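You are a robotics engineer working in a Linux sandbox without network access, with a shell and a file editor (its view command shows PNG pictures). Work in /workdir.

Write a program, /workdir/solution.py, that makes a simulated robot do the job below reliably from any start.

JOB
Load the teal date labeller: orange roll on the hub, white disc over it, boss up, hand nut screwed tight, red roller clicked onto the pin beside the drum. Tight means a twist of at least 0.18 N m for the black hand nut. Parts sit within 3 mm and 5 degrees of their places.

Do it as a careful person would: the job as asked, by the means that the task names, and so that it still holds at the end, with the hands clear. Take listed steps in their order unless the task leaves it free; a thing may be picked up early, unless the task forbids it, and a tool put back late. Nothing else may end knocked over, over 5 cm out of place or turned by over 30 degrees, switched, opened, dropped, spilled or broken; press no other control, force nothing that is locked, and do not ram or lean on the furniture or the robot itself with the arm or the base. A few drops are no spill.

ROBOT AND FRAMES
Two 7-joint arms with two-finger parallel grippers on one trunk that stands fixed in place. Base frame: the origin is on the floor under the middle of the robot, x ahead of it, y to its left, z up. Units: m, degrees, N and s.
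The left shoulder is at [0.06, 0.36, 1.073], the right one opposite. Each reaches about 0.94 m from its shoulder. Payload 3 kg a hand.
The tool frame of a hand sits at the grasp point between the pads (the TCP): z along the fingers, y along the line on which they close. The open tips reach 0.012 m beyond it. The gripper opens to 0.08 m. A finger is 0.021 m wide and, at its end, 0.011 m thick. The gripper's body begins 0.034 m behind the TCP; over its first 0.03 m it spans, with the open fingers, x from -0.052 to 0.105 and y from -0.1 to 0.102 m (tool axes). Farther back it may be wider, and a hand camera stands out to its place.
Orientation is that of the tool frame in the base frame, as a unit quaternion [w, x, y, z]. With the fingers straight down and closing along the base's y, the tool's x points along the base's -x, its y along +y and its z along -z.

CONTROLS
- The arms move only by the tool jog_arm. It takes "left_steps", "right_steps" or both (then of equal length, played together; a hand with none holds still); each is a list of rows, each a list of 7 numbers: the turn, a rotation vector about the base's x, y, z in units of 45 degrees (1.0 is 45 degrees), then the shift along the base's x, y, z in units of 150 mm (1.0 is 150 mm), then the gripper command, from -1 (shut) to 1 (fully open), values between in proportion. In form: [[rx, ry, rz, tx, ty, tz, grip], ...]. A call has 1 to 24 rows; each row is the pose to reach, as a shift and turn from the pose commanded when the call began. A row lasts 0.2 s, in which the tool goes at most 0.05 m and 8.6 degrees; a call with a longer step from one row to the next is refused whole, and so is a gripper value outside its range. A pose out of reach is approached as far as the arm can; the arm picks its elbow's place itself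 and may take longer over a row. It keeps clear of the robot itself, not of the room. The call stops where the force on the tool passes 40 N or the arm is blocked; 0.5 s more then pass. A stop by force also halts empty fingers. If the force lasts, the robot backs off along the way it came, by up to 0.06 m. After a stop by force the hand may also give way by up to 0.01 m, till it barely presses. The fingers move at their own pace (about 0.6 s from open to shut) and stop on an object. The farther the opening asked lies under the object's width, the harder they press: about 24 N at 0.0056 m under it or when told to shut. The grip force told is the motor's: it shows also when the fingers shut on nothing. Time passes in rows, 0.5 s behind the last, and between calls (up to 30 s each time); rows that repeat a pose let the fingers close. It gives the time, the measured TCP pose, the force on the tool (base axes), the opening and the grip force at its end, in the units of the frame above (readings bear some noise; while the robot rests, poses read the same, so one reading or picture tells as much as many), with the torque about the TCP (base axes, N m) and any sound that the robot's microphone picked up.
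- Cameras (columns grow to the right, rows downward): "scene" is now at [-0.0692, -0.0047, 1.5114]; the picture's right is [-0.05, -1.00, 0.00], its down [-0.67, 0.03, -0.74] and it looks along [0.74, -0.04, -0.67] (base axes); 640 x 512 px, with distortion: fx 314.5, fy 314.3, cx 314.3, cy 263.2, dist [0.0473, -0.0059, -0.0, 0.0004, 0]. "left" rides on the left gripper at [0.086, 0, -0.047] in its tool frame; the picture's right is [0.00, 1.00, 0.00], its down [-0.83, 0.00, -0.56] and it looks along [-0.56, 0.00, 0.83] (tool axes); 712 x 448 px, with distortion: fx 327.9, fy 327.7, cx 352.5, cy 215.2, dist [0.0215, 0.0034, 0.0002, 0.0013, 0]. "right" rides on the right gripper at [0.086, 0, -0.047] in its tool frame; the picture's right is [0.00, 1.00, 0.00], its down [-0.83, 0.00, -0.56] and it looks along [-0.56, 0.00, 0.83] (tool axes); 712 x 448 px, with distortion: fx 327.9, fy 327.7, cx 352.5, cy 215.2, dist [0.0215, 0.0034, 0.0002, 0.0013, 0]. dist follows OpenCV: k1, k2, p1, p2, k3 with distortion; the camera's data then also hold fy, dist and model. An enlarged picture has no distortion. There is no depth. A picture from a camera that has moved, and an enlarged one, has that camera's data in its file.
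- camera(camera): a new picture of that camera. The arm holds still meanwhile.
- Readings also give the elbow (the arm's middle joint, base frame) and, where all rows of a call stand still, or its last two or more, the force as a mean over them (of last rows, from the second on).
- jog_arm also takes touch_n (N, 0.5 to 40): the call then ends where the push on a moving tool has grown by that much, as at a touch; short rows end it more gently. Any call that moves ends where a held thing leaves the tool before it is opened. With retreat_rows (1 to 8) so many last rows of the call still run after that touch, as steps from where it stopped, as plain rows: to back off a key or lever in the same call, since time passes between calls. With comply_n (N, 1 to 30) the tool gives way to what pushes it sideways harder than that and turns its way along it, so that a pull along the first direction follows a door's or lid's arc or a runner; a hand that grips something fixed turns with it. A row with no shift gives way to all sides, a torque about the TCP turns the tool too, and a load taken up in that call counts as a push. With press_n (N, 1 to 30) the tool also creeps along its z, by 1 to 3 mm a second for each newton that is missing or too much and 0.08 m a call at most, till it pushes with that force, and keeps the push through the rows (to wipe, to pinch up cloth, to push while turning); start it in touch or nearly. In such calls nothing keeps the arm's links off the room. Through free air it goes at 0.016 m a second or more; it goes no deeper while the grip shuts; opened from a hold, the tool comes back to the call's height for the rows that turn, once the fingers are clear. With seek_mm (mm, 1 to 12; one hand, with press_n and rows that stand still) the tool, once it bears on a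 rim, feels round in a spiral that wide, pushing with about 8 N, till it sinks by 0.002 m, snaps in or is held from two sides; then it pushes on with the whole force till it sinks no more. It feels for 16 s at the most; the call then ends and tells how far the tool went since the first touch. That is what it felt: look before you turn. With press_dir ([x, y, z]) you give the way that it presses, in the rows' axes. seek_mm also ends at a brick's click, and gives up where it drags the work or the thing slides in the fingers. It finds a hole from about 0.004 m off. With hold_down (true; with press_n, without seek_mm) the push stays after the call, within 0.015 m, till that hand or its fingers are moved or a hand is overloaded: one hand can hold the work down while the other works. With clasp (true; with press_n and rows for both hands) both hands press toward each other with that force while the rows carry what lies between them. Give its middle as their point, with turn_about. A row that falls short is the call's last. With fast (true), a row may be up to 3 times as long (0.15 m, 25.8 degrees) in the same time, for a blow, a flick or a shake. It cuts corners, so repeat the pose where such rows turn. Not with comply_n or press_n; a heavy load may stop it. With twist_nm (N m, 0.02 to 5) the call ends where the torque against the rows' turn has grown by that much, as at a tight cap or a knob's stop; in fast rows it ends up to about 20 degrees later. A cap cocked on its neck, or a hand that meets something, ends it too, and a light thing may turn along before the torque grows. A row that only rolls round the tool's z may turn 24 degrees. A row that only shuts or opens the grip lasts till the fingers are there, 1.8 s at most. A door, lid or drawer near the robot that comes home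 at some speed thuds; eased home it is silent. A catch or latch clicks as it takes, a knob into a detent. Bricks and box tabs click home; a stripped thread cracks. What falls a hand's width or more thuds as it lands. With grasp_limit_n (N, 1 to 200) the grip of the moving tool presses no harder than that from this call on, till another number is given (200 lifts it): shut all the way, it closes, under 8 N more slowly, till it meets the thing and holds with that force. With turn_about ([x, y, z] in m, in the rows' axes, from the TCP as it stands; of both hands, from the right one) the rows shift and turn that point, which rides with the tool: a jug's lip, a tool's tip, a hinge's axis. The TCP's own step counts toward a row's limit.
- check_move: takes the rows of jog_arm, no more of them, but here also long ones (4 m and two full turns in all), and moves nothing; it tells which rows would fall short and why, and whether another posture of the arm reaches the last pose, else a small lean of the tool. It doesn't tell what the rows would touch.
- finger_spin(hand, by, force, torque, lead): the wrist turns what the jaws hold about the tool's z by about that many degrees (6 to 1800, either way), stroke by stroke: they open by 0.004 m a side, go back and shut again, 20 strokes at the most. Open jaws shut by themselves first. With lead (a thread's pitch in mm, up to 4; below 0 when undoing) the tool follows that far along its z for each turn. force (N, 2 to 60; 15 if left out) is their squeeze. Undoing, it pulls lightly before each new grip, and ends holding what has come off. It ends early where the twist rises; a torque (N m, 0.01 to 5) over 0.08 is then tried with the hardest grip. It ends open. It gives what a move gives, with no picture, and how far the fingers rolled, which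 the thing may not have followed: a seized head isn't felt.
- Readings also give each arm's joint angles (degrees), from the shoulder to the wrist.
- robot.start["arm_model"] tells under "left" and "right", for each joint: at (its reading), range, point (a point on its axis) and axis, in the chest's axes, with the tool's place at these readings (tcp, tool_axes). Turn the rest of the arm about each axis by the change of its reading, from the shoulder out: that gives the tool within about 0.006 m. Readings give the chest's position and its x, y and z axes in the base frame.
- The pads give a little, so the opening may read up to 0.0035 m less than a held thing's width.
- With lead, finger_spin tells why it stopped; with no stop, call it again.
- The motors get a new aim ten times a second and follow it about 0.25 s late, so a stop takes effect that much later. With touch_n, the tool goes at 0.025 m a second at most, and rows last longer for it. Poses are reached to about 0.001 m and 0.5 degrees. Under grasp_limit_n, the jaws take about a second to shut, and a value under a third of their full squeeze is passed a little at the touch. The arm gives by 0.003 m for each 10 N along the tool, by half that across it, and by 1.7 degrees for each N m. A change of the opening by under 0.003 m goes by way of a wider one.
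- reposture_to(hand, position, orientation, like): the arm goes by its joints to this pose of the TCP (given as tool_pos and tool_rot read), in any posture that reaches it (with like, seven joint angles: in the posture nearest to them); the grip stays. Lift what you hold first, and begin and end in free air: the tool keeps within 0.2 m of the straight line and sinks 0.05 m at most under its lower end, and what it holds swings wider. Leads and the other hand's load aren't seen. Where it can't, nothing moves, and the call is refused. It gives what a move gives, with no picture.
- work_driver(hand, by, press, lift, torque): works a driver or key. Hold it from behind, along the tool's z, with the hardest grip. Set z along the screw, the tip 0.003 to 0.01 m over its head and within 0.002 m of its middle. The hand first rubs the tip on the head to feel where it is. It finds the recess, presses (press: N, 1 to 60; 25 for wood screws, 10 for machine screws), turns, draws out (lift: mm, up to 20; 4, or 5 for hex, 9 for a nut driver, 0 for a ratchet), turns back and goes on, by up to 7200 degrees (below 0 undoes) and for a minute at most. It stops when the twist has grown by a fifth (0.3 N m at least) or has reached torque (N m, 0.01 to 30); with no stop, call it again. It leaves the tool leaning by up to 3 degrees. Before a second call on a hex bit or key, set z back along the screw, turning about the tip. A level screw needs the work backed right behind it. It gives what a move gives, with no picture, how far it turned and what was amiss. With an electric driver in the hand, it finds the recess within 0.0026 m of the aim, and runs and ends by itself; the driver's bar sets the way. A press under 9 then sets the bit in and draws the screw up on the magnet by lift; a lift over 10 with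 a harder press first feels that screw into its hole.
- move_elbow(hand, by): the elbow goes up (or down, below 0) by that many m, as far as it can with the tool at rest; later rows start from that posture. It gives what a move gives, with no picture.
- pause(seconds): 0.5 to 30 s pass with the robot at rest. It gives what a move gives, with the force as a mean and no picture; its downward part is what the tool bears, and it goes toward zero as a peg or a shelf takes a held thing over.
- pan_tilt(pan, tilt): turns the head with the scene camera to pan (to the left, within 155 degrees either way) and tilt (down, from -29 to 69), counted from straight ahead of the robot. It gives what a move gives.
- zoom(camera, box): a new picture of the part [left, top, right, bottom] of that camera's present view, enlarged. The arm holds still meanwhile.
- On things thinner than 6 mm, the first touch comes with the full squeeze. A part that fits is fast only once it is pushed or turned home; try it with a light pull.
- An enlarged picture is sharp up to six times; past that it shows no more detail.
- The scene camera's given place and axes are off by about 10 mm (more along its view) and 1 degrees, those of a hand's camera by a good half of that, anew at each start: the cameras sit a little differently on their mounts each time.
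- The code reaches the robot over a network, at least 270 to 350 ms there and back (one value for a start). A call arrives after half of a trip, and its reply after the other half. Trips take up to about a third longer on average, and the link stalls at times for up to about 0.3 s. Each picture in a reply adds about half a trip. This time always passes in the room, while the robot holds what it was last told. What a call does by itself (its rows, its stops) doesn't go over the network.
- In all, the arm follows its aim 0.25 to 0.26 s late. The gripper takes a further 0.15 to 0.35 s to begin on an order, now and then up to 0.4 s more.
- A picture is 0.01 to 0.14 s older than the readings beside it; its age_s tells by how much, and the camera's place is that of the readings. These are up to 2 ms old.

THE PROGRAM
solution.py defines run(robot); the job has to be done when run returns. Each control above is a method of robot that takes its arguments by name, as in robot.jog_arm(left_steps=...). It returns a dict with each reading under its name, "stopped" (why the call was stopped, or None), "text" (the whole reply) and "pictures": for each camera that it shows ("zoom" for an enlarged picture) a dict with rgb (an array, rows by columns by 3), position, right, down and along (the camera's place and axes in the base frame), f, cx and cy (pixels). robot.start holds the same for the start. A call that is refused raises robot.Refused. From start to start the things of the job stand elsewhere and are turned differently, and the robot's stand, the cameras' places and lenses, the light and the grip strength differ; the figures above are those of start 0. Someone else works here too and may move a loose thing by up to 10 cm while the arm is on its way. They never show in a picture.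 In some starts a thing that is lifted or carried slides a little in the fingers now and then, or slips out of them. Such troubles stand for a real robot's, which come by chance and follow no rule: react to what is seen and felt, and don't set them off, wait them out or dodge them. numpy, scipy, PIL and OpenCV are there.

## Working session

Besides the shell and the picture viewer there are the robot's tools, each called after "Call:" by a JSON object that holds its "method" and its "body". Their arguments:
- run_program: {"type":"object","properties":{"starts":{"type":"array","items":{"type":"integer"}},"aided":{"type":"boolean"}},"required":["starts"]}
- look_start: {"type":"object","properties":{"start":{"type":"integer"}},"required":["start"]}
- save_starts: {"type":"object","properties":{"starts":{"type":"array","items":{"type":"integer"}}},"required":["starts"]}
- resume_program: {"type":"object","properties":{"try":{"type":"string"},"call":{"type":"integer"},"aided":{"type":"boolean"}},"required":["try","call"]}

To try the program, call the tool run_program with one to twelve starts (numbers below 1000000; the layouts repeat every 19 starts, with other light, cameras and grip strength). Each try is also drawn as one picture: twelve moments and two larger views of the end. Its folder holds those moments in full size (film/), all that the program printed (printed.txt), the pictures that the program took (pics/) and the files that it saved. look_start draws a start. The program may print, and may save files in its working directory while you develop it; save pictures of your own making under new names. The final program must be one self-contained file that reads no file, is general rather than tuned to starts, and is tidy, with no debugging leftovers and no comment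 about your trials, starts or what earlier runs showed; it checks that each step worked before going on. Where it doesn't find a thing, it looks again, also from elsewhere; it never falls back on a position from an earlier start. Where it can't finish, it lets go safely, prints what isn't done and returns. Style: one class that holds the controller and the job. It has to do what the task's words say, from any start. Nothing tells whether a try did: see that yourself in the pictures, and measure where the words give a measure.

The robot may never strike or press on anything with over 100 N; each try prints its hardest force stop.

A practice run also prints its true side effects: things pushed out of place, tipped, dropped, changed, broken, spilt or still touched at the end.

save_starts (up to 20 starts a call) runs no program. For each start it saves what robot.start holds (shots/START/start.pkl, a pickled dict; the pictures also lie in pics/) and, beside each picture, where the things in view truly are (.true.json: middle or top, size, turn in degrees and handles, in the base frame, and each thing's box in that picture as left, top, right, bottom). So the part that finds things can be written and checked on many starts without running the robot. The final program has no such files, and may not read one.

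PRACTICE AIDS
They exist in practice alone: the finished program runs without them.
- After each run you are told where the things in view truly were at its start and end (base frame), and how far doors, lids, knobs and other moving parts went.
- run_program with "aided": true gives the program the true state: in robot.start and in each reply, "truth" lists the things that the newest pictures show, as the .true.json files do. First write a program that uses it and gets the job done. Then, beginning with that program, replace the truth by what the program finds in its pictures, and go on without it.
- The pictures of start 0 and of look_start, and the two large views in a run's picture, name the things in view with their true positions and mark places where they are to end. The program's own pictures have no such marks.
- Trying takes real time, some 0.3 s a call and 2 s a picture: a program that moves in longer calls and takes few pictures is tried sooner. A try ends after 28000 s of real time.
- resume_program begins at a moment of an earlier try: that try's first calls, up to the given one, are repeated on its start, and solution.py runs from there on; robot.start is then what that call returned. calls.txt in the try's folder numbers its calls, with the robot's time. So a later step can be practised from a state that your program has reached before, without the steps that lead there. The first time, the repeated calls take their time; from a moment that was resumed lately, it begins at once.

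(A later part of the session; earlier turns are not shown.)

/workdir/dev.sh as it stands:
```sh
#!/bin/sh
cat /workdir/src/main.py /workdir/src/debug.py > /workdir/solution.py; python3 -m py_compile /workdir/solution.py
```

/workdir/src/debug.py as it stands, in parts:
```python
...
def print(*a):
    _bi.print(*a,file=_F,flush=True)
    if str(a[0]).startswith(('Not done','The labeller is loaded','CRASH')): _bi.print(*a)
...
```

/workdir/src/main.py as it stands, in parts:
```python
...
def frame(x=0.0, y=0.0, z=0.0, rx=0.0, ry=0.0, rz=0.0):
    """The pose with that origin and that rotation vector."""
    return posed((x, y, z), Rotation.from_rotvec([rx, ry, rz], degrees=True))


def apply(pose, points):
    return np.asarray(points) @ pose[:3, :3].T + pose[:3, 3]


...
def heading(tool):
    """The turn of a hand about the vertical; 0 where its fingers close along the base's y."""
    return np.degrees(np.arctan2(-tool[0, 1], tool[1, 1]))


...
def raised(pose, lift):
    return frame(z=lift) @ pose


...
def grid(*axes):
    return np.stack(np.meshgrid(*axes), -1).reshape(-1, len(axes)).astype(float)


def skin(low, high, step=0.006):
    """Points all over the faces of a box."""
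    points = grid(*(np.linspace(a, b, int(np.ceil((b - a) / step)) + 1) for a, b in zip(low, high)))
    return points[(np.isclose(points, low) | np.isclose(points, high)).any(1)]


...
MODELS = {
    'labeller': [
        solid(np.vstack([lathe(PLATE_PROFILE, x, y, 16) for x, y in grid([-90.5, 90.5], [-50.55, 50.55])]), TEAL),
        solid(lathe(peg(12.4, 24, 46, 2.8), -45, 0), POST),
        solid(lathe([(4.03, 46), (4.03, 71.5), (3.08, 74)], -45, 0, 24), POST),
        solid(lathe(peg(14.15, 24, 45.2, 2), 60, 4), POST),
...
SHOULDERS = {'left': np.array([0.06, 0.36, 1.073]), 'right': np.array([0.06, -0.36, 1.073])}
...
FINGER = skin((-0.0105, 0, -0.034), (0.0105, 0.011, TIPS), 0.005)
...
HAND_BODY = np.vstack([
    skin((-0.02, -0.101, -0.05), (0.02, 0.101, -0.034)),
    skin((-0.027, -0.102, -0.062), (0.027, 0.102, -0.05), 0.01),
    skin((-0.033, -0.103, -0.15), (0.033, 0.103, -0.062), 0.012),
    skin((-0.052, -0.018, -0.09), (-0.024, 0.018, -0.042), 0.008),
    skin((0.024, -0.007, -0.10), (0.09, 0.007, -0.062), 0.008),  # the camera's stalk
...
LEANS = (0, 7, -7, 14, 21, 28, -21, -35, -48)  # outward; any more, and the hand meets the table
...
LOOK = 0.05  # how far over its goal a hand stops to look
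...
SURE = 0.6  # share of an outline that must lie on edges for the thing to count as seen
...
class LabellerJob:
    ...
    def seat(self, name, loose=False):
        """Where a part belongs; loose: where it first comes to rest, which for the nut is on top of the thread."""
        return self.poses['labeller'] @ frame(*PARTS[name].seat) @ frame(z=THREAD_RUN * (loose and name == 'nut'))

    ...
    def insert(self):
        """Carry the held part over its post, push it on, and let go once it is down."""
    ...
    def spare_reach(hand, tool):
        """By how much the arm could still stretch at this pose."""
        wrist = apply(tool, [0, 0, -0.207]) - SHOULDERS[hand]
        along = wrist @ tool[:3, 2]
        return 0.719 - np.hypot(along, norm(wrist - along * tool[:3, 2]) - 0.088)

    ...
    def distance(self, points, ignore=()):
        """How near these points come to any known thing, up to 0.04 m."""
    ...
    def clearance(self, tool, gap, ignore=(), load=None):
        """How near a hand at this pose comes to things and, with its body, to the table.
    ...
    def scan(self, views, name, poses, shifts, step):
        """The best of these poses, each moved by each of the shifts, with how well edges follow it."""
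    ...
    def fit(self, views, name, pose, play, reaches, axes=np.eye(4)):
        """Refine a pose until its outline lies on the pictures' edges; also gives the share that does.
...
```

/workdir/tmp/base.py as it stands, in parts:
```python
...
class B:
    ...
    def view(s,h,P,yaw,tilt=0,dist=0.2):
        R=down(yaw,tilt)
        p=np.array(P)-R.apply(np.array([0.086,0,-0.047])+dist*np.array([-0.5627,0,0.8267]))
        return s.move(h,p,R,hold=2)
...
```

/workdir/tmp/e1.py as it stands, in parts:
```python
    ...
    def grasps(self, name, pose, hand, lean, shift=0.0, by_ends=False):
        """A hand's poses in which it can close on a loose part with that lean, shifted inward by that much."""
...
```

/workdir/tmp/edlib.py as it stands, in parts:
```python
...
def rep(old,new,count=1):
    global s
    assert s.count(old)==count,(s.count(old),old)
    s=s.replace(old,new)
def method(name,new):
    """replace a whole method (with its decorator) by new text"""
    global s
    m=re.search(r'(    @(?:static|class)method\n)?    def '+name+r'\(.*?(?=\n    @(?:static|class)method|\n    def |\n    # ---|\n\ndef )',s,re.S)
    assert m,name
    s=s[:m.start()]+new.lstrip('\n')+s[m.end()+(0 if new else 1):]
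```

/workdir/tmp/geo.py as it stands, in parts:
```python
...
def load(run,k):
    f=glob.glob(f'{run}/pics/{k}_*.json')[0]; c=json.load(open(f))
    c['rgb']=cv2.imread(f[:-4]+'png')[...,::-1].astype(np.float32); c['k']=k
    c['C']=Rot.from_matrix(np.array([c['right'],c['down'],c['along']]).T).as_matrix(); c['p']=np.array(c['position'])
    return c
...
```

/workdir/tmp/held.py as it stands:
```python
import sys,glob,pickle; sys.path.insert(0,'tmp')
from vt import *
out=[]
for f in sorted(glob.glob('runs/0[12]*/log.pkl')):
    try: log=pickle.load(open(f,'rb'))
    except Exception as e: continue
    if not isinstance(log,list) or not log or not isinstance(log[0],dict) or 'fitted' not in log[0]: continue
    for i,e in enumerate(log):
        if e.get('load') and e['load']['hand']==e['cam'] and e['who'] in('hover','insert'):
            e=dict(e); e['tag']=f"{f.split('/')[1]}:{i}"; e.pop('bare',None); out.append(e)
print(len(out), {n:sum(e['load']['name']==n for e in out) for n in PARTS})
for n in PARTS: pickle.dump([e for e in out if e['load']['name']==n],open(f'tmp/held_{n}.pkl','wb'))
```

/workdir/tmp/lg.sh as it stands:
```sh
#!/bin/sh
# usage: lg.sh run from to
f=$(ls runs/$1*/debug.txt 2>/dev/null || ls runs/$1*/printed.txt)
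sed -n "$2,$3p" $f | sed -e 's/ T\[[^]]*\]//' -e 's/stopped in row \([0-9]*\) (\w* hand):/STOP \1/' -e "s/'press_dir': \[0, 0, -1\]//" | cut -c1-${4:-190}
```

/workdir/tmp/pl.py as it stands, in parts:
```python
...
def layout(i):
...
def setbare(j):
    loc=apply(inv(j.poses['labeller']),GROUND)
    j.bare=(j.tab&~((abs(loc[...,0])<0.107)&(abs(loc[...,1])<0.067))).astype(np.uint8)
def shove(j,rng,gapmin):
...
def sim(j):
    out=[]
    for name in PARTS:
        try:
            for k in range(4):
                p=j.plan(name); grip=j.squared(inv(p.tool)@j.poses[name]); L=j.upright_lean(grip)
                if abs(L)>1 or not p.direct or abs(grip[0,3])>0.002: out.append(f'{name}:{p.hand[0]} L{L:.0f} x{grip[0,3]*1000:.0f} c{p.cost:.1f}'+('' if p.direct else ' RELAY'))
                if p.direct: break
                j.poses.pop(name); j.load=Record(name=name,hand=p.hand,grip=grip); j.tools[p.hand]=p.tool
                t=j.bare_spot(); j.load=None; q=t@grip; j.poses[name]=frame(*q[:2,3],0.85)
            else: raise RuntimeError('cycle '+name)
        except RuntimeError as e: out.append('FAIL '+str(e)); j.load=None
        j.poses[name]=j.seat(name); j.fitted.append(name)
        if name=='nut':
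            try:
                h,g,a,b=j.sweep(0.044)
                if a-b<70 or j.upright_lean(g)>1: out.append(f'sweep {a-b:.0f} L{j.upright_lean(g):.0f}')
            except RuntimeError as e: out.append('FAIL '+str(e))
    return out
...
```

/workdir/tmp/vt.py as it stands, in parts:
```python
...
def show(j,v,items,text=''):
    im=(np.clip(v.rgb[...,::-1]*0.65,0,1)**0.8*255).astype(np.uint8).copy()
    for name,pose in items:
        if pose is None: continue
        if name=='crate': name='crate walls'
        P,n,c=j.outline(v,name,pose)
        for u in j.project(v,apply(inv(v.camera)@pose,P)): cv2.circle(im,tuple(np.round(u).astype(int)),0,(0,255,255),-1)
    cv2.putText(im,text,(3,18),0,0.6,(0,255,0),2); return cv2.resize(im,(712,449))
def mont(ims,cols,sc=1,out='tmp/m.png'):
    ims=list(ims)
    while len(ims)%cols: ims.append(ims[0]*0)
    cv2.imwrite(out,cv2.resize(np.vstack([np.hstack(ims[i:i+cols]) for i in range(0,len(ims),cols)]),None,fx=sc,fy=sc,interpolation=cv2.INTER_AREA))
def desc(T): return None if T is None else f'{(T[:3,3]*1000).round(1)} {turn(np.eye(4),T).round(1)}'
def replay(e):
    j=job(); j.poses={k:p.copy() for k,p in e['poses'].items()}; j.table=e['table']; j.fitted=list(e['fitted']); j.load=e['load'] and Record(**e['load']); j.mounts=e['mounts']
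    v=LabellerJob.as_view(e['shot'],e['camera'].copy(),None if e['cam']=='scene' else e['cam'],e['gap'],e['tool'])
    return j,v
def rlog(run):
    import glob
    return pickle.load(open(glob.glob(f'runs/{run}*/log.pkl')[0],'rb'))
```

```bash
cd /workdir && cat tmp/edlib.py && sed -i "s#runs/0\[12\]\*/log.pkl#runs/02*/log.pkl#" tmp/held.py && python3 tmp/held.py && for p in roll disc nut roller; do python3 tmp/h3.py $p | tail -12; done
```

```text
import re
s=open('src/main.py').read()
def rep(old,new,count=1):
    global s
    assert s.count(old)==count,(s.count(old),old)
    s=s.replace(old,new)
def method(name,new):
    """replace a whole method (with its decorator) by new text"""
    global s
    m=re.search(r'(    @(?:static|class)method\n)?    def '+name+r'\(.*?(?=\n    @(?:static|class)method|\n    def |\n    # ---|\n\ndef )',s,re.S)
    assert m,name
    s=s[:m.start()]+new.lstrip('\n')+s[m.end()+(0 if new else 1):]

303 {'roll': 78, 'disc': 72, 'nut': 91, 'roller': 62}
024_start0:15 hover  [0.78, 0.75] err(tool) [-0.9  1.3 -0.4] slant 0.6 0
024_start0:16 hover  [0.79, 0.79] err(tool) [ 0.7  2.3 -0.3] slant 0.2 1
024_start4:16 hover  [0.7, 0.7] err(tool) [ 0.3 -1.4 -1.6] slant 0.6 0
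024_start7:16 hover  [0.22, 0.93] err(tool) [-0.6 -0.9 -0.1] slant 0.6 0
024_start8:18 hover  [0.12, 0.96] err(tool) [ 0.1  1.2 -1.1] slant 0.4 0
78 mean [ 0.59  0.08 -0.88  0.26  0.88] sd [0.91 1.17 0.47 0.75 0.13] share pct [0.4792 0.817  0.9   ]
024_start0:23 hover  [0.58, 0.46] err(tool) [ 0.6  1.4 -0.9] slant 1.8 0
72 mean [ 0.17  0.28 -0.59  0.23  0.89] sd [0.83 1.15 0.42 0.29 0.05] share pct [0.8284 0.851  0.9   ]
021_start49:36 hover  [0.15, 0.87] err(tool) [ 3.7  0.5 -1.3] slant 0.5 2
021_start49:44 insert  [0.78, 0.74] err(tool) [ 1.5  0.3 -0.6] slant 0.9 1
021_start49:46 hover  [0.93] err(tool) [ 0.1 -0.  -3.1] slant 17.9 17
021_start49:48 insert  [0.95] err(tool) [-0.1 -0.1 -3.3] slant 17.0 16
021_start49:52 insert  [0.94] err(tool) [-0.8  0.2 -3. ] slant 16.5 15
021_start49:53 hover  [0.95] err(tool) [-0.9  0.2 -3.3] slant 15.8 15
021_start49:54 hover  [0.99] err(tool) [ 3.4  1.2 -1.1] slant 4.1 3
024_start0:73 hover FAIL [0.45, 0.56] err(tool) [ 1.3  0.4 -0.6] slant 0.2 1
024_start7:47 hover  [0.69, 0.98] err(tool) [ 0.9 -0.9 -0.1] slant 0.8 1
91 mean [ 0.58 -0.05 -1.1   0.34  0.93] sd [1.18 0.77 0.74 0.89 0.11] share pct [0.642 0.88  0.96 ]
021_start15:46 insert  [0.85] err(tool) [-0.9  0.6 -0.5] slant 3.4 0
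024_start0:104 hover FAIL [0.22, 0.61] err(tool) [-0.4 -0.  -0.2] slant 0.3 0
024_start0:110 hover FAIL [0.24, 0.59] err(tool) [-0.3  0.2  0.1] slant 0.1 1
62 mean [ 0.06  0.28 -0.51  0.24  0.96] sd [0.84 0.76 0.42 0.77 0.14] share pct [0.3742 0.911  1.    ]
```

```bash
cd /workdir && cat > tmp/e.py <<'E'
exec(open('tmp/edlib.py').read())
method('measure_load','''
    def measure_load(self, view):
        """Measure how the held part lies in the fingers, which it may have slid in."""
        name, tool = self.load.name, view.tool
        play, reaches = (0.002, 0.0015, 0.002, 1, 3, 10 * (name == 'nut')), (0.003, 0.002, 0.001)
        pose, share = self.fit([view], name, tool @ self.load.grip, play, reaches, tool)
        if share < 0.8:
            tilts = [tool @ frame(ry=tilt) @ self.load.grip @ frame(rz=spin) for tilt in range(-30, 31, 5)
                     for spin in ((0, 15, 30) if name == 'nut' else (0,))]
            shifts = grid(np.arange(-12, 13), [-2, 0, 2], np.arange(-8, 17)) / 1000 @ tool[:3, :3].T
            slid = self.fit([view], name, self.scan([view], name, tilts, shifts, 0.001)[1], play, reaches[1:], tool)
            if slid[1] > max(share + 0.05, SURE + 0.05):
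                pose, share = slid
        if share < 0.5:
            raise RuntimeError(f'the {name} cannot be made out between the fingers')
        self.load.grip = inv(tool) @ pose
''')
open('src/main.py','w').write(s)
E
python3 tmp/e.py;  for p in roll disc nut roller; do python3 tmp/h3.py $p | tail -12; done
```

```text
024_start4:16 hover  [0.79, 0.83] err(tool) [ 0.5 -1.8 -1.8] slant 1.1 0
024_start8:18 hover  [0.22, 0.96] err(tool) [ 0.1  1.2 -1.1] slant 0.4 0
78 mean [ 0.79  0.09 -1.06  0.41  0.89] sd [0.96 1.25 0.44 0.87 0.09] share pct [0.8008 0.83   0.9   ]
72 mean [ 0.17  0.31 -0.59  0.21  0.9 ] sd [0.83 1.2  0.42 0.18 0.03] share pct [0.84 0.86 0.9 ]
021_start49:36 hover  [0.9] err(tool) [ 3.3  0.6 -1.1] slant 0.5 2
021_start49:44 insert  [0.76, 0.75] err(tool) [ 1.5  0.4 -0.6] slant 0.8 1
021_start49:46 hover  [0.93] err(tool) [ 0.1 -0.  -3.1] slant 17.9 17
021_start49:48 insert  [0.93] err(tool) [-0.2 -0.1 -3.3] slant 16.9 16
021_start49:52 insert  [0.94] err(tool) [-0.8  0.2 -3. ] slant 16.4 15
021_start49:53 hover  [0.94] err(tool) [-0.9  0.2 -3.3] slant 15.8 15
021_start49:54 hover  [1.0] err(tool) [ 3.4  1.2 -1.1] slant 4.1 3
021_start49:55 hover  [1.0] err(tool) [ 3.   1.5 -1.3] slant 2.8 2
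021_start49:56 hover  [0.97] err(tool) [ 3.   1.3 -1.6] slant 2.2 1
024_start4:44 insert  [0.78, 0.79] err(tool) [-0.  -2.1 -1. ] slant 0.6 0
024_start7:47 hover  [0.78, 0.98] err(tool) [ 0.9 -1.2 -0.1] slant 0.5 1
91 mean [ 0.57 -0.02 -1.1   0.35  0.95] sd [1.17 0.84 0.74 0.89 0.05] share pct [0.78 0.88 0.96]
021_start15:46 insert  [0.85] err(tool) [-0.9  0.6 -0.5] slant 3.5 0
62 mean [ 0.07  0.36 -0.52  0.26  0.98] sd [0.85 0.88 0.41 0.76 0.04] share pct [0.88  0.921 1.   ]
```

```bash
cd /workdir && n=$(grep -n "LOOK 39 " runs/024_start9/debug.txt | cut -d: -f1); tmp/lg.sh 024_start9 $((n-7)) $((n+10)) 200; n=$(grep -n "LOOK 38 " runs/024_start8/debug.txt | cut -d: -f1); tmp/lg.sh 024_start8 $((n-7)) $((n+10)) 200; python3 - <<'E'
import sys; sys.path.insert(0,'tmp')
from vt import *
ims=[]
for run,i in (('024_start9',40),('024_start8',39)):
    e=rlog(run)[i]; j,v=replay(e); ims.append(show(j,v,list(j.poses.items()),f'{run} {i}'))
    print(run, desc(v.tool), 'clear',j.clearance(v.tool,e['gap'],['nut']), 'body min', apply(v.tool,HAND_BODY)[:,2].min()-j.table, 'fing',apply(v.tool,FINGER)[:,2].min()-j.table)
    for n in j.poses: print('  ',n, j.distance(apply(v.tool,HAND_BODY),set(j.poses)-{n}))
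mont(ims,2)
E
```

```text
  find nut None truth [0.607, 0.171, 0.866] yaw -45.0 tilt 90 [0.845, 0.887]
  UPSET nut [612.5 176.9 866.4] yaw -136.4 slant 90.9 mid [606.4 171.  866.3] truth [0.607, 0.171, 0.866] yaw -45.0 tilt 90 [0.845, 0.887] 18.8s
  PLAN nut right lean 28 yaw 49 VIA TABLE cost 15.7 0.5s
   c142 t281.3 l n10  at [ 399.3  400.4 1199.7] yaw -0 err [-0.7  0.4 -0.3] 0.2 F[-0.3, -0.7, -0.1] gap 0.0798 0.1  
   c143 t283.0 r n2  at [ 400.1 -371.2 1200.8] yaw -0 err [-0.1  0.2  0.1] 0.0 F[0.4, 0.5, 0.2] gap 0.052 0.2  
   c144 t286.9 r n15  at [ 599.4  163.9 1071.2] yaw 49 err [-0.2 -0.7  0.7] 0.3 F[0.8, 0.6, 0.5] gap 0.052 0.1  
   c145 t288.6 r n4  at [600.5 165.3 917.8] yaw 49 err [0.9 0.7 0.3] 0.5 F[0.1, 0.4, 0.0] gap 0.052 0.1  
  LOOK 39 c146 right pick
  fit nut [place_part] [612.2 176.9 866.2] yaw -136.0 slant 90.9 share 0.82 moved [-0.3  0.1 -0.2] truth [0.607, 0.171, 0.866] yaw -45.0 tilt 90 [0.845, 0.887]
   c147 t290.7 r n3  at [598.9 164.5 885.5] yaw 49 err [-0.5 -0.2  0.2] 0.3 F[-0.4, 0.6, 0.3] gap 0.052 0.1  
   c148 t292.5 r n1 {'touch_n': 4} at [599.6 164.9 871.3] yaw 49 err [0.2 0.2 4. ] 0.4 F[-0.3, 0.0, 0.3] gap 0.052 0.1 STOP 1 the force on the tool changed by as muc 
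  LOOK 40 c149 right pick
  fit nut [place_part] [612.4 177.3 866.9] yaw -136.0 slant 90.9 share 0.78 moved [-1.9 -1.7  0.7] truth [0.607, 0.171, 0.866] yaw -45.0 tilt 90 [0.845, 0.887]
   c150 t294.8 r n4  at [599.2 164.  920.9] yaw 49 err [-0.4 -1.2 -1. ] 0.1 F[0.3, 0.2, -0.5] gap 0.052 0.0  
Trying to put the nut on the stud: the fingers met something beside the nut.
   c151 t296.5 r n4  at [ 599.2  163.8 1071.5] yaw 49 err [ 0.  -0.2  1. ] 0.1 F[0.1, 1.4, 0.2] gap 0.052 0.0  
   c152 t300.4 r n15  at [ 399.3 -369.6 1199.7] yaw 0 err [-0.7  0.4 -0.3] 0.4 F[-0.3, -0.2, -0.1] gap 0.052 0.0  
   c153 t302.9 l n8  at [ 526.1  154.1 1071.2] yaw -24 err [ 0.1 -0.8  0.7] 0.3 F[0.8, 0.6, 0.0] gap 0.0798 0.1  
  find nut None truth [0.766, -0.081, 0.858] yaw 147.0 tilt 180 [0.85, 0.867]
  find nut None truth [0.766, -0.081, 0.858] yaw 147.0 tilt 180 [0.85, 0.867]
  UPSET nut [767.6 -80.1 867.7] yaw 8.6 slant 177.2 mid [767.2 -80.3 859.2] truth [0.766, -0.081, 0.858] yaw 147.0 tilt 180 [0.85, 0.867] 7.9s
  PLAN nut right lean 28 yaw 47 VIA TABLE cost 59.8 5.5s
   c134 t241.1 r n2  at [ 551.1  -15.6 1070.8] yaw -24 err [-0.4 -0.9 -0. ] 0.1 F[0.9, -0.6, 0.3] gap 0.0519 0.0  
   c135 t244.9 r n14  at [ 767.6  -80.5 1070.2] yaw 47 err [-0.1 -0.4 -0.3] 0.1 F[-0.2, 0.4, 0.6] gap 0.0519 0.1  
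   c136 t246.6 r n4  at [767.8 -79.3 919.4] yaw 46 err [ 0.1  0.8 -0.2] 0.3 F[-0.7, 0.9, -0.4] gap 0.0519 0.1  
  LOOK 38 c137 right pick
  fit nut [place_part] [766.5 -80.4 867.5] yaw 14.0 slant 177.2 share 0.88 moved [-0.1 -0.2 -0.1] truth [0.766, -0.081, 0.858] yaw 147.0 tilt 180 [0.85, 0.867]
   c138 t248.6 r n3  at [766.3 -80.6 888.6] yaw 46 err [-0.2 -0.3  1.1] 0.3 F[0.2, 0.4, -0.2] gap 0.0519 0.0  
   c139 t250.3 r n1 {'touch_n': 4} at [766.1 -80.3 878.3] yaw 47 err [-0.4  0.   8.8] 0.3 F[0.1, -0.7, -0.2] gap 0.0519 0.1 STOP 1 the force on the tool changed by as muc 
  LOOK 39 c140 right pick
  fit nut [place_part] [765.6 -81.4 867.6] yaw 10.5 slant 177.2 share 0.82 moved [ 0.1 -0.   0.1] truth [0.766, -0.081, 0.858] yaw 147.0 tilt 180 [0.85, 0.867]
   c141 t252.5 r n4  at [766.  -80.5 928.4] yaw 47 err [-0.2 -0.1  0.2] 0.2 F[0.3, -0.2, -0.7] gap 0.0519 0.1  
Trying to put the nut on the stud: the fingers met something beside the nut.
   c142 t254.2 r n2  at [766.2 -80.5 928.4] yaw 47 err [0.2 0.  0. ] 0.0 F[-0.5, -0.3, -0.2] gap 0.0799 0.0  
   c143 t255.9 r n4  at [ 765.7  -81.2 1070.1] yaw 47 err [-0.5 -0.7 -0.4] 0.2 F[0.2, -0.5, 0.7] gap 0.0799 0.0  
   c144 t258.1 r n7  at [ 609.5 -105.1 1070.6] yaw 25 err [ 0.1 -1.   0.1] 0.3 F[0.3, 0.1, 0.7] gap 0.0799 0.1  
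024_start9 [599.6 165.2 871.9] [-63.7 140.2  16. ] clear -0.009114305654926658 body min 0.01088569434507336 fing 0.0058416703975257
   labeller 0.007278754832029211
   crate 0.04
   roller 0.04
   roll 0.02477431278141013
   disc 0.022483500908030907
   nut 0.019746936216897316
024_start8 [766.2 -80.4 878.2] [-61.2 141.   15.2] clear -0.0029105922970146247 body min 0.017089407702985393 fing 0.01220276221145733
   labeller 0.007234245386130347
   crate 0.0348026656939982
   roller 0.03624521296396761
   roll 0.013439978824564214
   disc 0.009882319403997888
   nut 0.02964489292208472
```

View /workdir/tmp/m.png

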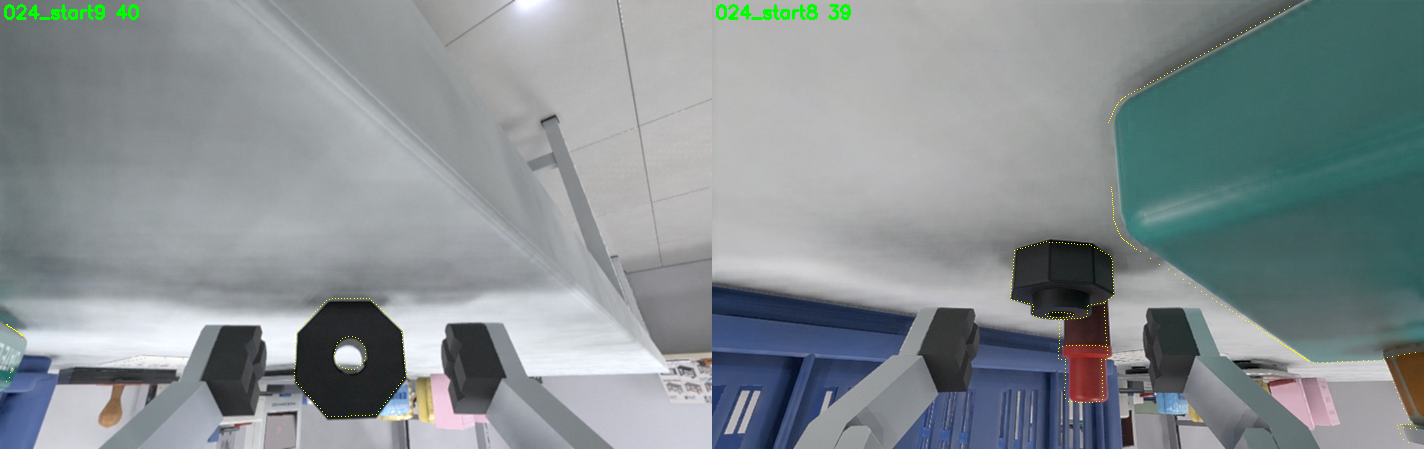

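```bash
cd /workdir && python3 - <<'E'
import sys; sys.path.insert(0,'tmp')
from vt import *
for run,i in (('024_start9',40),('024_start8',39)):
    e=rlog(run)[i]; j,v=replay(e)
    P=apply(v.tool,HAND_BODY)
    for n in j.poses:
        loc=apply(inv(j.poses[n]),P)
        for k,pc in enumerate(MODELS[n]):
            if pc.planes is None: continue
            d=(pc.planes[:,:3]@loc.T+pc.planes[:,3:]).max(0); m=d.argmin()
            if d[m]<0.016: print(run,n,k,round(d[m]*1000,1),'tool pt',(HAND_BODY[m]*1000).round(0),'loc',(loc[m]*1000).round(0))
    m=P[:,2].argmin(); print(' table',(P[m,2]-j.table)*1000,HAND_BODY[m]*1000, P[m])
E
grep -h "c148\|c147" runs/024_start9/debug.txt; grep -h "c139\|c138" runs/024_start8/debug.txt; grep -n "^ *14[789]\|^ *13[89]" runs/024_start9/calls.txt | cut -c1-300
```

```text
024_start9 labeller 4 7.3 tool pt [ 27. -92. -50.] loc [ 12. -37.  53.]
 table 10.885694345073361 [ 96.2183 -13.     -38.9015] [0.5415 0.0788 0.8614]
024_start8 labeller 5 7.2 tool pt [ 20.  65. -34.] loc [32. 28. 48.]
024_start8 roll 1 13.4 tool pt [ -3. 101. -34.] loc [ 19. -37.  35.]
024_start8 disc 0 9.9 tool pt [ -3. 101. -34.] loc [  8. -40.  13.]
 table 17.089407702985394 [ 96.2183 -13.     -38.9015] [ 0.7052 -0.1646  0.8676]
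   c147 t290.7 r n3  at [598.9 164.5 885.5] yaw 49 err [-0.5 -0.2  0.2] 0.3 F[-0.4, 0.6, 0.3] T[0.01, -0.01, 0.0] gap 0.052 0.1  
   c148 t292.5 r n1 {'touch_n': 4} at [599.6 164.9 871.3] yaw 49 err [0.2 0.2 4. ] 0.4 F[-0.3, 0.0, 0.3] T[0.0, -0.02, 0.01] gap 0.052 0.1 stopped in row 1 (right hand): the force on the tool changed by as muc 
   c138 t248.6 r n3  at [766.3 -80.6 888.6] yaw 46 err [-0.2 -0.3  1.1] 0.3 F[0.2, 0.4, -0.2] T[-0.02, 0.02, -0.01] gap 0.0519 0.0  
   c139 t250.3 r n1 {'touch_n': 4} at [766.1 -80.3 878.3] yaw 47 err [-0.4  0.   8.8] 0.3 F[0.1, -0.7, -0.2] T[-0.01, 0.01, 0.0] gap 0.0519 0.1 stopped in row 1 (right hand): the force on the tool changed by as muc 
138:138 265.2 s jog_arm
139:139 265.6 s zoom
147:147 290.7 s jog_arm
148:148 292.5 s jog_arm
149:149 292.9 s zoom
```

```bash
cd /workdir && python3 - <<'E'
import sys; sys.path.insert(0,'tmp')
from vt import *
for run,i in (('024_start9',40),('024_start8',39)):
    e=rlog(run)[i]; j,v=replay(e)
    for n in j.poses:
        for k,pc in enumerate(MODELS[n]):
            Q=apply(inv(v.tool)@j.poses[n],pc.points)*1000
            m=(Q[:,2]<-30)&(abs(Q[:,1])<104)&(Q[:,0]>-55)&(Q[:,0]<60)
            if m.any():
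                q=Q[m]; print(run,n,k,'min|x|',q[abs(q[:,0]).argmin()].round(0),'min z',q[q[:,2].argmin()].round(0))
E
```

```text
024_start9 labeller 4 min|x| [ 33. -89. -47.] min z [ 38. -89. -50.]
024_start8 labeller 3 min|x| [ 42.  68. -41.] min z [ 59.  57. -51.]
024_start8 labeller 5 min|x| [ 26.  68. -31.] min z [ 29.  68. -34.]
```

```bash
cd /workdir && cat > tmp/e.py <<'E'
exec(open('tmp/edlib.py').read())
rep('''    skin((-0.02, -0.101, -0.05), (0.02, 0.101, -0.034)),
    skin((-0.027, -0.102, -0.062), (0.027, 0.102, -0.05), 0.01),
    skin((-0.033, -0.103, -0.15), (0.033, 0.103, -0.062), 0.012),
''','''    skin((-0.032, -0.102, -0.05), (0.032, 0.102, -0.034)),
    skin((-0.033, -0.103, -0.15), (0.033, 0.103, -0.058), 0.01),
''')
open('src/main.py','w').write(s)
E
python3 tmp/e.py; sed -i 's/j.load=Record(name=name,hand=p.hand,grip=grip)/j.load=Record(name=name,hand=p.hand,grip=grip,width=p.width)/' tmp/pl.py; time python3 tmp/pl.py 0 19; (python3 tmp/pl.py 19 119 > tmp/pl_a.txt &  python3 tmp/pl.py 119 219 > tmp/pl_b.txt; wait); cat tmp/pl_a.txt tmp/pl_b.txt | grep -e FAIL -e RELAY; cat tmp/pl_a.txt tmp/pl_b.txt | wc -l
```

```text
1 1 None ['roller:r L21 x10 c5.2'] 8.4s
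3 3 None ['roller:l L14 x5 c3.3'] 4.5s
4 4 None ['nut:r L7 x2 c0.8'] 8.1s
5 5 None ['roll:r L7 x3 c2.2', 'disc:l L0 x-0 c5.2 RELAY', 'disc:r L7 x2 c0.8', 'nut:r L7 x2 c0.7'] 3.2s
6 6 None ['roller:r L7 x-0 c3.5'] 8.5s
9 9 None ['roller:r L7 x5 c1.1'] 5.8s
10 10 None ['disc:r L0 x-5 c2.8'] 10.1s
11 11 None ['roll:l L7 x3 c2.2'] 4.2s
13 13 None ['roller:r L21 x10 c4.3'] 7.8s
15 15 None ['roller:r L7 x5 c1.4'] 6.9s
17 17 None ['disc:l L7 x2 c1.7'] 3.9s
18 18 None ['disc:l L7 x2 c0.7', 'roller:r L7 x5 c1.3'] 4.3s
Still running in the background as job /tmp/bash_jobs.1000/fc94d5756b57 (pid 7598).
real	1m53.321s
user	3m33.722s
sys	0m0.171s
```

```bash
cd /workdir && cat tmp/pl_a.txt tmp/pl_b.txt | grep -e FAIL -e RELAY; cat tmp/pl_a.txt tmp/pl_b.txt | wc -l; tail -1 tmp/pl_a.txt; tail -1 tmp/pl_b.txt; nproc; env | grep -i thread
```

```text
43 5 ('roll', 0.049, 0.014) ['roll:r L7 x3 c2.5', 'disc:l L0 x-0 c5.2 RELAY', 'disc:r L7 x2 c0.8', 'nut:r L7 x2 c0.7'] 8.6s
62 5 ('labeller', 0.024, -0.045) ['roll:r L7 x3 c2.4', 'disc:l L0 x-0 c5.2 RELAY', 'disc:r L7 x2 c0.9', 'nut:r L7 x2 c0.8', 'sweep 40 L10'] 4.4s
119 5 ('labeller', 0.002, -0.051) ['roll:r L7 x3 c2.2', 'disc:l L0 x-0 c5.2 RELAY', 'disc:r L7 x2 c0.7', 'sweep 60 L0'] 21.4s
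57
68 11 ('labeller', 0.048, -0.068) ['roll:r L14 x5 c3.0', 'disc:l L21 x8 c3.4', 'nut:r L7 x2 c1.5', 'sweep 70 L10'] 11.0s
163 11 ('labeller', 0.077, 0.013) ['roll:l L14 x5 c3.8', 'disc:l L14 x5 c2.5', 'nut:l L14 x4 c2.5', 'sweep 50 L20', 'roller:r L7 x5 c0.9'] 8.8s
2
```

```bash
cd /workdir && kill -- -$(cat /tmp/bash_jobs.1000/fc94d5756b57/pid); export OMP_NUM_THREADS=1 OPENBLAS_NUM_THREADS=1; time (timeout 500 python3 tmp/pl.py 69 119 > tmp/pl_a2.txt &  timeout 500 python3 tmp/pl.py 164 219 > tmp/pl_b2.txt; wait); cat tmp/pl_a2.txt tmp/pl_b2.txt | grep -e FAIL -e RELAY; tail -qn1 tmp/pl_a2.txt tmp/pl_b2.txt
```

```text
100 5 ('nut', 0.079, -0.013) ['roll:r L7 x3 c2.2', 'disc:l L0 x-0 c5.2 RELAY', 'disc:r L7 x2 c0.8', 'nut:r L7 x2 c0.7'] 3.3s
172 1 ('labeller', 0.07, -0.037) ['FAIL no hand can get at the roller'] 4.2s
195 5 ('labeller', -0.046, -0.036) ['disc:l L0 x-0 c5.2 RELAY', 'disc:r L7 x2 c0.7'] 4.4s
117 3 ('labeller', 0.043, -0.05) ['roller:l L14 x5 c3.2'] 4.2s
218 9 ('roll', 0.034, 0.053) ['roller:r L7 x5 c1.1'] 3.6s
real	5m0.922s
user	9m48.978s
sys	0m0.447s
```

```bash
cd /workdir && export OMP_NUM_THREADS=1 OPENBLAS_NUM_THREADS=1; python3 - <<'E'
import sys; sys.path.insert(0,'tmp')
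from pl import *
n=172
j=layout(n%19); mv=shove(j,np.random.default_rng(n),0.004); setbare(j)
for k,p in j.poses.items(): print(k,desc(p), (apply(inv(j.poses['labeller']),p[:3,3])*1000).round(0))
j=layout(1)
for k,p in j.poses.items(): print(k,desc(p), (apply(inv(j.poses['labeller']),p[:3,3])*1000).round(0))
E
grep -h "PLAN" runs/0[12]*_start1/debug.txt runs/021_start20/debug.txt runs/021_start13/debug.txt runs/021_start22/debug.txt | tail -30
```

```text
labeller [ 675.3 -136.9  850. ] [ -0.   -0.  -95.7] [-0.  0.  0.]
roll [532.  89. 850.] [0. 0. 0.] [-211. -165.    0.]
disc [662.  80. 850.] [0. 0. 0.] [-214.  -35.    0.]
nut [ 543. -262.  850.] [0. 0. 0.] [ 138. -119.    0.]
roller [ 740. -176.  850.] [0. 0. 0.] [32. 68.  0.]
crate [ 975. -195.  850.] [0. 0. 0.] [ 28. 304.   0.]
labeller [ 605. -100.  850.] [ -0.  -0. -93.] [0. 0. 0.]
roll [532.  89. 850.] [0. 0. 0.] [-185.  -83.    0.]
disc [662.  80. 850.] [0. 0. 0.] [-183.   48.    0.]
nut [ 543. -262.  850.] [0. 0. 0.] [165. -53.   0.]
roller [ 740. -176.  850.] [0. 0. 0.] [ 69. 139.   0.]
crate [ 975. -195.  850.] [0. 0. 0.] [ 76. 374.   0.]
  PLAN roll left lean 0 yaw -30 direct cost 2.0 10.1s
  PLAN roll left lean 0 yaw -39 direct cost 2.0 6.0s
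  PLAN disc left lean 0 yaw -25 direct cost 0.2 0.1s
  PLAN nut right lean 0 yaw 16 direct cost 0.0 0.0s
  PLAN roll left lean 0 yaw -30 direct cost 2.0 10.9s
  PLAN disc left lean 0 yaw -25 direct cost 0.1 0.0s
  PLAN nut right lean 0 yaw 17 direct cost 0.0 0.0s
  PLAN roller right lean 21 yaw 0 direct cost 5.6 1.6s
  PLAN roll right lean 0 yaw 41 direct cost 2.0 11.3s
  PLAN disc left lean 0 yaw -16 direct cost 0.1 0.0s
  PLAN nut right lean 0 yaw -16 direct cost 0.2 0.0s
  PLAN roller right lean 21 yaw 2 direct cost 4.4 0.7s
  PLAN roll left lean 0 yaw -11 direct cost 2.0 5.5s
  PLAN roll left lean 0 yaw -26 direct cost 2.1 4.0s
  PLAN roll left lean 0 yaw 9 direct cost 2.2 4.3s
  PLAN disc left lean 0 yaw -15 direct cost 0.1 0.0s
  PLAN nut right lean 0 yaw 21 direct cost 0.1 0.1s
  PLAN roller left lean 21 yaw -22 direct cost 3.5 0.7s
```

```bash
cd /workdir && export OMP_NUM_THREADS=1 OPENBLAS_NUM_THREADS=1; python3 - <<'E'
import sys; sys.path.insert(0,'tmp')
from pl import *
n=172
j=layout(n%19); mv=shove(j,np.random.default_rng(n),0.004); setbare(j)
for nm in ('roll','disc','nut'): j.poses[nm]=j.seat(nm); j.fitted.append(nm)
res=[]
for hand in SHOULDERS:
  for lean in LEANS:
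    for shift in (0,0.005,-0.005):
      for t in j.grasps('roller',j.poses['roller'],hand,lean,shift):
        sp=j.spare_reach(hand,raised(t,LOOK))
        if sp>0.003: res.append((round(min(j.clearance(raised(t,z),0.035,['roller']) for z in (0,0.025,0.05))*1000,1),hand,lean,shift,round(heading(t)),round(sp*1000)))
print(sorted(res,reverse=True)[:8])
E
grep -h "moved\|someone\|Someone" runs/021_start*/*.txt | grep -v "fit " | head
```

```text
[(np.float64(0.1), 'right', 21, 0.005, -10, 168), (np.float64(-0.3), 'left', 21, 0.005, -8, 4), (np.float64(-0.7), 'left', 21, 0.005, -13, 7), (np.float64(-0.8), 'right', 28, -0.005, -10, 177), (np.float64(-0.8), 'left', 28, -0.005, -3, 8), (np.float64(-1.1), 'right', 28, 0, -10, 181), (np.float64(-1.4), 'right', 21, 0.005, -5, 170), (np.float64(-1.4), 'right', 21, 0, -10, 163)]
```

```bash
cd /workdir && ./dev.sh && cp src/main.py src/main_v4.py
```

```text
(no output)
```

Call:
{"method": "run_program", "body": {"starts": [1,2,3,7,8,9], "aided": true}}

```text
start 1: the program ran to its end; ended at 1008 s after 558 calls; force stops 5, the hardest at 64 N; side effects: none; picture: runs/025_start1/film.png
truly, at the start (base frame, m): date labeller middle [0.605, -0.1, 0.887], turned -93.0 degrees; orange label roll middle [0.532, 0.089, 0.861], turned 68.0 degrees; white guide disc middle [0.662, 0.08, 0.858], turned -30.0 degrees; black hand nut middle [0.543, -0.262, 0.858], turned -119.0 degrees; red ink roller middle [0.74, -0.176, 0.87], turned -135.0 degrees; bench scale tare button middle [0.739, 0.175, 0.869], slid to -0.0 (shut 0.0, open 0.002); scale power switch middle [0.739, 0.288, 0.872], turned to -9.0 degrees (shut -9.0, open 9.0); goods-in card middle [0.805, 0.045, 0.85], turned -87.0 degrees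; bench scale middle [0.825, 0.23, 0.859], turned -90.0 degrees
truly, at the end (base frame, m): date labeller middle [0.604, -0.098, 0.887], turned -92.0 degrees; orange label roll middle [0.606, -0.054, 0.885], turned 63.0 degrees; white guide disc middle [0.605, -0.054, 0.904], turned -42.0 degrees; black hand nut middle [0.605, -0.053, 0.921], turned -78.0 degrees; red ink roller middle [0.536, 0.048, 0.87], turned -169.0 degrees; goods-in card middle [0.805, 0.045, 0.85], turned -87.0 degrees; bench scale tare button middle [0.739, 0.175, 0.869], slid to -0.0 (shut 0.0, open 0.002)
truly, parts that move: bench scale tare button slides from 0 (shut) to 2 (open) mm: -0 at the start, -0 to -0 on the way, -0 at the end; scale power switch turns from -9 (shut) to 9 (open) degrees: -9 at the start, -9 to -9 on the way, -9 at the end; ink pad lid turns from 0 (shut) to 175 (open) degrees: -0 at the start, -0 to -0 on the way, -0 at the end; print key slides from 0 (shut) to 3 (open) mm: -0 at the start, -0 to -0 on the way, -0 at the end; printer power switch turns from -9 (shut) to 9 (open) degrees: -9 at the start, -9 to -9 on the way, -9 at the end; printer lid latch slides from 0 (shut) to 7 (open) mm: -0 at the start, -0 to -0 on the way, -0 at the end
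Not done: click the roller onto its pin

start 2: the program ran to its end; ended at 949 s after 696 calls; force stops 0; side effects: none; picture: runs/025_start2/film.png
truly, at the start (base frame, m): date labeller middle [0.623, 0.033, 0.887], turned -101.0 degrees; orange label roll middle [0.583, 0.244, 0.861], turned -98.0 degrees; white guide disc middle [0.712, 0.24, 0.858], turned 68.0 degrees; black hand nut middle [0.606, -0.128, 0.858], turned 84.0 degrees; red ink roller middle [0.717, -0.117, 0.87], turned 125.0 degrees; bench scale tare button middle [0.789, 0.325, 0.869], slid to -0.0 (shut 0.0, open 0.002)
truly, at the end (base frame, m): date labeller middle [0.623, 0.033, 0.887], turned -101.0 degrees; orange label roll middle [0.632, 0.077, 0.885], turned -112.0 degrees; white guide disc middle [0.631, 0.077, 0.904], turned 49.0 degrees; black hand nut middle [0.633, 0.265, 0.866], turned -103.0 degrees; red ink roller middle [0.717, -0.117, 0.87], turned 125.0 degrees; bench scale tare button middle [0.789, 0.325, 0.869], slid to -0.0 (shut 0.0, open 0.002); scale power switch middle [0.789, 0.438, 0.872], turned to -9.0 degrees (shut -9.0, open 9.0); goods-in card middle [0.855, 0.195, 0.85], turned -87.0 degrees; bench scale middle [0.875, 0.38, 0.859], turned -90.0 degrees; ink pad lid middle [1.013, 0.195, 0.866], turned to -0.0 degrees (shut 0.0, open 175.0); red ink pad middle [1.016, 0.195, 0.857], turned -90.0 degrees
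truly, parts that move: bench scale tare button slides from 0 (shut) to 2 (open) mm: -0 at the start, -0 to -0 on the way, -0 at the end; scale power switch turns from -9 (shut) to 9 (open) degrees: -9 at the start, -9 to -9 on the way, -9 at the end; ink pad lid turns from 0 (shut) to 175 (open) degrees: -0 at the start, -0 to -0 on the way, -0 at the end; print key slides from 0 (shut) to 3 (open) mm: -0 at the start, -0 to -0 on the way, -0 at the end; printer lid latch slides from 0 (shut) to 7 (open) mm: -0 at the start, -0 to -0 on the way, -0 at the end; printer power switch turns from -9 (shut) to 9 (open) degrees: -9 at the start, -9 to -9 on the way, -9 at the end
Not done: put the nut on the stud; screw the nut tight; click the roller onto its pin

start 3: the program ran to its end; ended at 712 s after 350 calls; force stops 0; side effects: none; picture: runs/025_start3/film.png
truly, at the start (base frame, m): date labeller middle [0.693, -0.006, 0.887], turned -87.0 degrees; orange label roll middle [0.703, 0.231, 0.861], turned -132.0 degrees; white guide disc middle [0.802, 0.165, 0.858], turned 104.0 degrees; black hand nut middle [0.591, -0.04, 0.858], turned 154.0 degrees; red ink roller middle [0.827, 0.047, 0.87], turned -63.0 degrees; bench scale tare button middle [0.839, 0.325, 0.869], slid to -0.0 (shut 0.0, open 0.002); scale power switch middle [0.839, 0.438, 0.872], turned to -9.0 degrees (shut -9.0, open 9.0); goods-in card middle [0.891, 0.212, 0.85], turned -84.0 degrees
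truly, at the end (base frame, m): date labeller middle [0.695, -0.007, 0.887], turned -88.0 degrees; orange label roll middle [0.693, 0.038, 0.885], turned -150.0 degrees; white guide disc middle [0.694, 0.039, 0.904], turned 91.0 degrees; black hand nut middle [0.693, 0.038, 0.921], turned -126.0 degrees; red ink roller middle [0.733, -0.012, 0.884], turned -25.0 degrees
truly, parts that move: bench scale tare button slides from 0 (shut) to 2 (open) mm: -0 at the start, -0 to -0 on the way, -0 at the end; scale power switch turns from -9 (shut) to 9 (open) degrees: -9 at the start, -9 to -9 on the way, -9 at the end; ink pad lid turns from 0 (shut) to 175 (open) degrees: -0 at the start, -0 to -0 on the way, -0 at the end; print key slides from 0 (shut) to 3 (open) mm: -0 at the start, -0 to -0 on the way, -0 at the end; printer lid latch slides from 0 (shut) to 7 (open) mm: -0 at the start, -0 to -0 on the way, -0 at the end
Not done: click the roller onto its pin

start 7: the program ran to its end; ended at 564 s after 299 calls; force stops 1, the hardest at 40 N; side effects: none; picture: runs/025_start7/film.png
truly, at the start (base frame, m): date labeller middle [0.641, 0.039, 0.887], turned 103.0 degrees; orange label roll middle [0.611, 0.33, 0.861], turned 52.0 degrees; white guide disc middle [0.744, 0.229, 0.858], turned -142.0 degrees; black hand nut middle [0.582, -0.111, 0.858], turned -107.0 degrees; red ink roller middle [0.508, -0.01, 0.87], turned 147.0 degrees; bench scale tare button middle [0.739, 0.375, 0.869], slid to -0.0 (shut 0.0, open 0.002); scale power switch middle [0.739, 0.488, 0.872], turned to -9.0 degrees (shut -9.0, open 9.0); goods-in card middle [0.832, 0.268, 0.85], turned -87.0 degrees; bench scale middle [0.825, 0.43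, 0.859], turned -90.0 degrees
truly, at the end (base frame, m): date labeller middle [0.568, 0.079, 0.887], turned 106.0 degrees; orange label roll middle [0.581, 0.036, 0.885], turned 24.0 degrees; white guide disc middle [0.581, 0.035, 0.904], turned -143.0 degrees; black hand nut middle [0.581, 0.036, 0.921], turned -90.0 degrees; red ink roller middle [0.537, 0.108, 0.894], turned 157.0 degrees
truly, parts that move: bench scale tare button slides from 0 (shut) to 2 (open) mm: -0 at the start, -0 to -0 on the way, -0 at the end; scale power switch turns from -9 (shut) to 9 (open) degrees: -9 at the start, -9 to -9 on the way, -9 at the end; ink pad lid turns from 0 (shut) to 175 (open) degrees: -0 at the start, -0 to -0 on the way, -0 at the end; print key slides from 0 (shut) to 3 (open) mm: -0 at the start, -0 to -0 on the way, -0 at the end; printer lid latch slides from 0 (shut) to 7 (open) mm: -0 at the start, -0 to -0 on the way, -0 at the end; printer power switch turns from -9 (shut) to 9 (open) degrees: -9 at the start, -9 to -9 on the way, -9 at the end
The labeller is loaded.

start 8: the program ran to its end; ended at 1571 s after 1280 calls; force stops 0; side effects: none; picture: runs/025_start8/film.png
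truly, at the start (base frame, m): date labeller middle [0.669, -0.025, 0.887], turned -96.0 degrees; orange label roll middle [0.686, 0.144, 0.861], turned -50.0 degrees; white guide disc middle [0.788, 0.051, 0.858], turned -85.0 degrees; black hand nut middle [0.645, -0.169, 0.858], turned 6.0 degrees; red ink roller middle [0.779, -0.047, 0.87], turned -13.0 degrees
truly, at the end (base frame, m): date labeller middle [0.669, -0.026, 0.887], turned -96.0 degrees; orange label roll middle [0.674, 0.019, 0.885], turned -41.0 degrees; white guide disc middle [0.674, 0.019, 0.904], turned -91.0 degrees; black hand nut middle [0.654, 0.241, 0.866], turned 75.0 degrees; red ink roller middle [0.779, -0.047, 0.87], turned -13.0 degrees; bench scale tare button middle [0.839, 0.325, 0.869], slid to -0.0 (shut 0.0, open 0.002); scale power switch middle [0.839, 0.438, 0.872], turned to -9.0 degrees (shut -9.0, open 9.0); goods-in card middle [0.905, 0.195, 0.85], turned -87.0 degrees; bench scale middle [0.925, 0.38, 0.859], turned -90.0 degrees
truly, parts that move: bench scale tare button slides from 0 (shut) to 2 (open) mm: -0 at the start, -0 to -0 on the way, -0 at the end; ink pad lid turns from 0 (shut) to 175 (open) degrees: -0 at the start, -0 to -0 on the way, -0 at the end; scale power switch turns from -9 (shut) to 9 (open) degrees: -9 at the start, -9 to -9 on the way, -9 at the end
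Not done: put the nut on the stud; screw the nut tight; click the roller onto its pin

start 9: the program ran to its end; ended at 602 s after 315 calls; force stops 0; side effects: none; picture: runs/025_start9/film.png
truly, at the start (base frame, m): date labeller middle [0.66, 0.038, 0.887], turned -165.0 degrees; orange label roll middle [0.637, 0.2, 0.861], turned -48.0 degrees; white guide disc middle [0.739, 0.233, 0.858], turned -142.0 degrees; black hand nut middle [0.571, -0.113, 0.858], turned 84.0 degrees; red ink roller middle [0.797, -0.033, 0.87], turned 33.0 degrees
truly, at the end (base frame, m): date labeller middle [0.66, 0.038, 0.887], turned -165.0 degrees; orange label roll middle [0.704, 0.049, 0.885], turned -59.0 degrees; white guide disc middle [0.704, 0.05, 0.904], turned -156.0 degrees; black hand nut middle [0.704, 0.049, 0.921], turned 153.0 degrees; red ink roller middle [0.631, 0.008, 0.894], turned 40.0 degrees
truly, parts that move: bench scale tare button slides from 0 (shut) to 2 (open) mm: -0 at the start, -0 to -0 on the way, -0 at the end; ink pad lid turns from 0 (shut) to 175 (open) degrees: -0 at the start, -0 to -0 on the way, -0 at the end; scale power switch turns from -9 (shut) to 9 (open) degrees: -9 at the start, -9 to -9 on the way, -9 at the end; print key slides from 0 (shut) to 3 (open) mm: -0 at the start, -0 to -0 on the way, -0 at the end; printer lid latch slides from 0 (shut) to 7 (open) mm: -0 at the start, -0 to -0 on the way, -0 at the end; printer power switch turns from -9 (shut) to 9 (open) degrees: -9 at the start, -9 to -9 on the way, -9 at the end
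The labeller is loaded.
```

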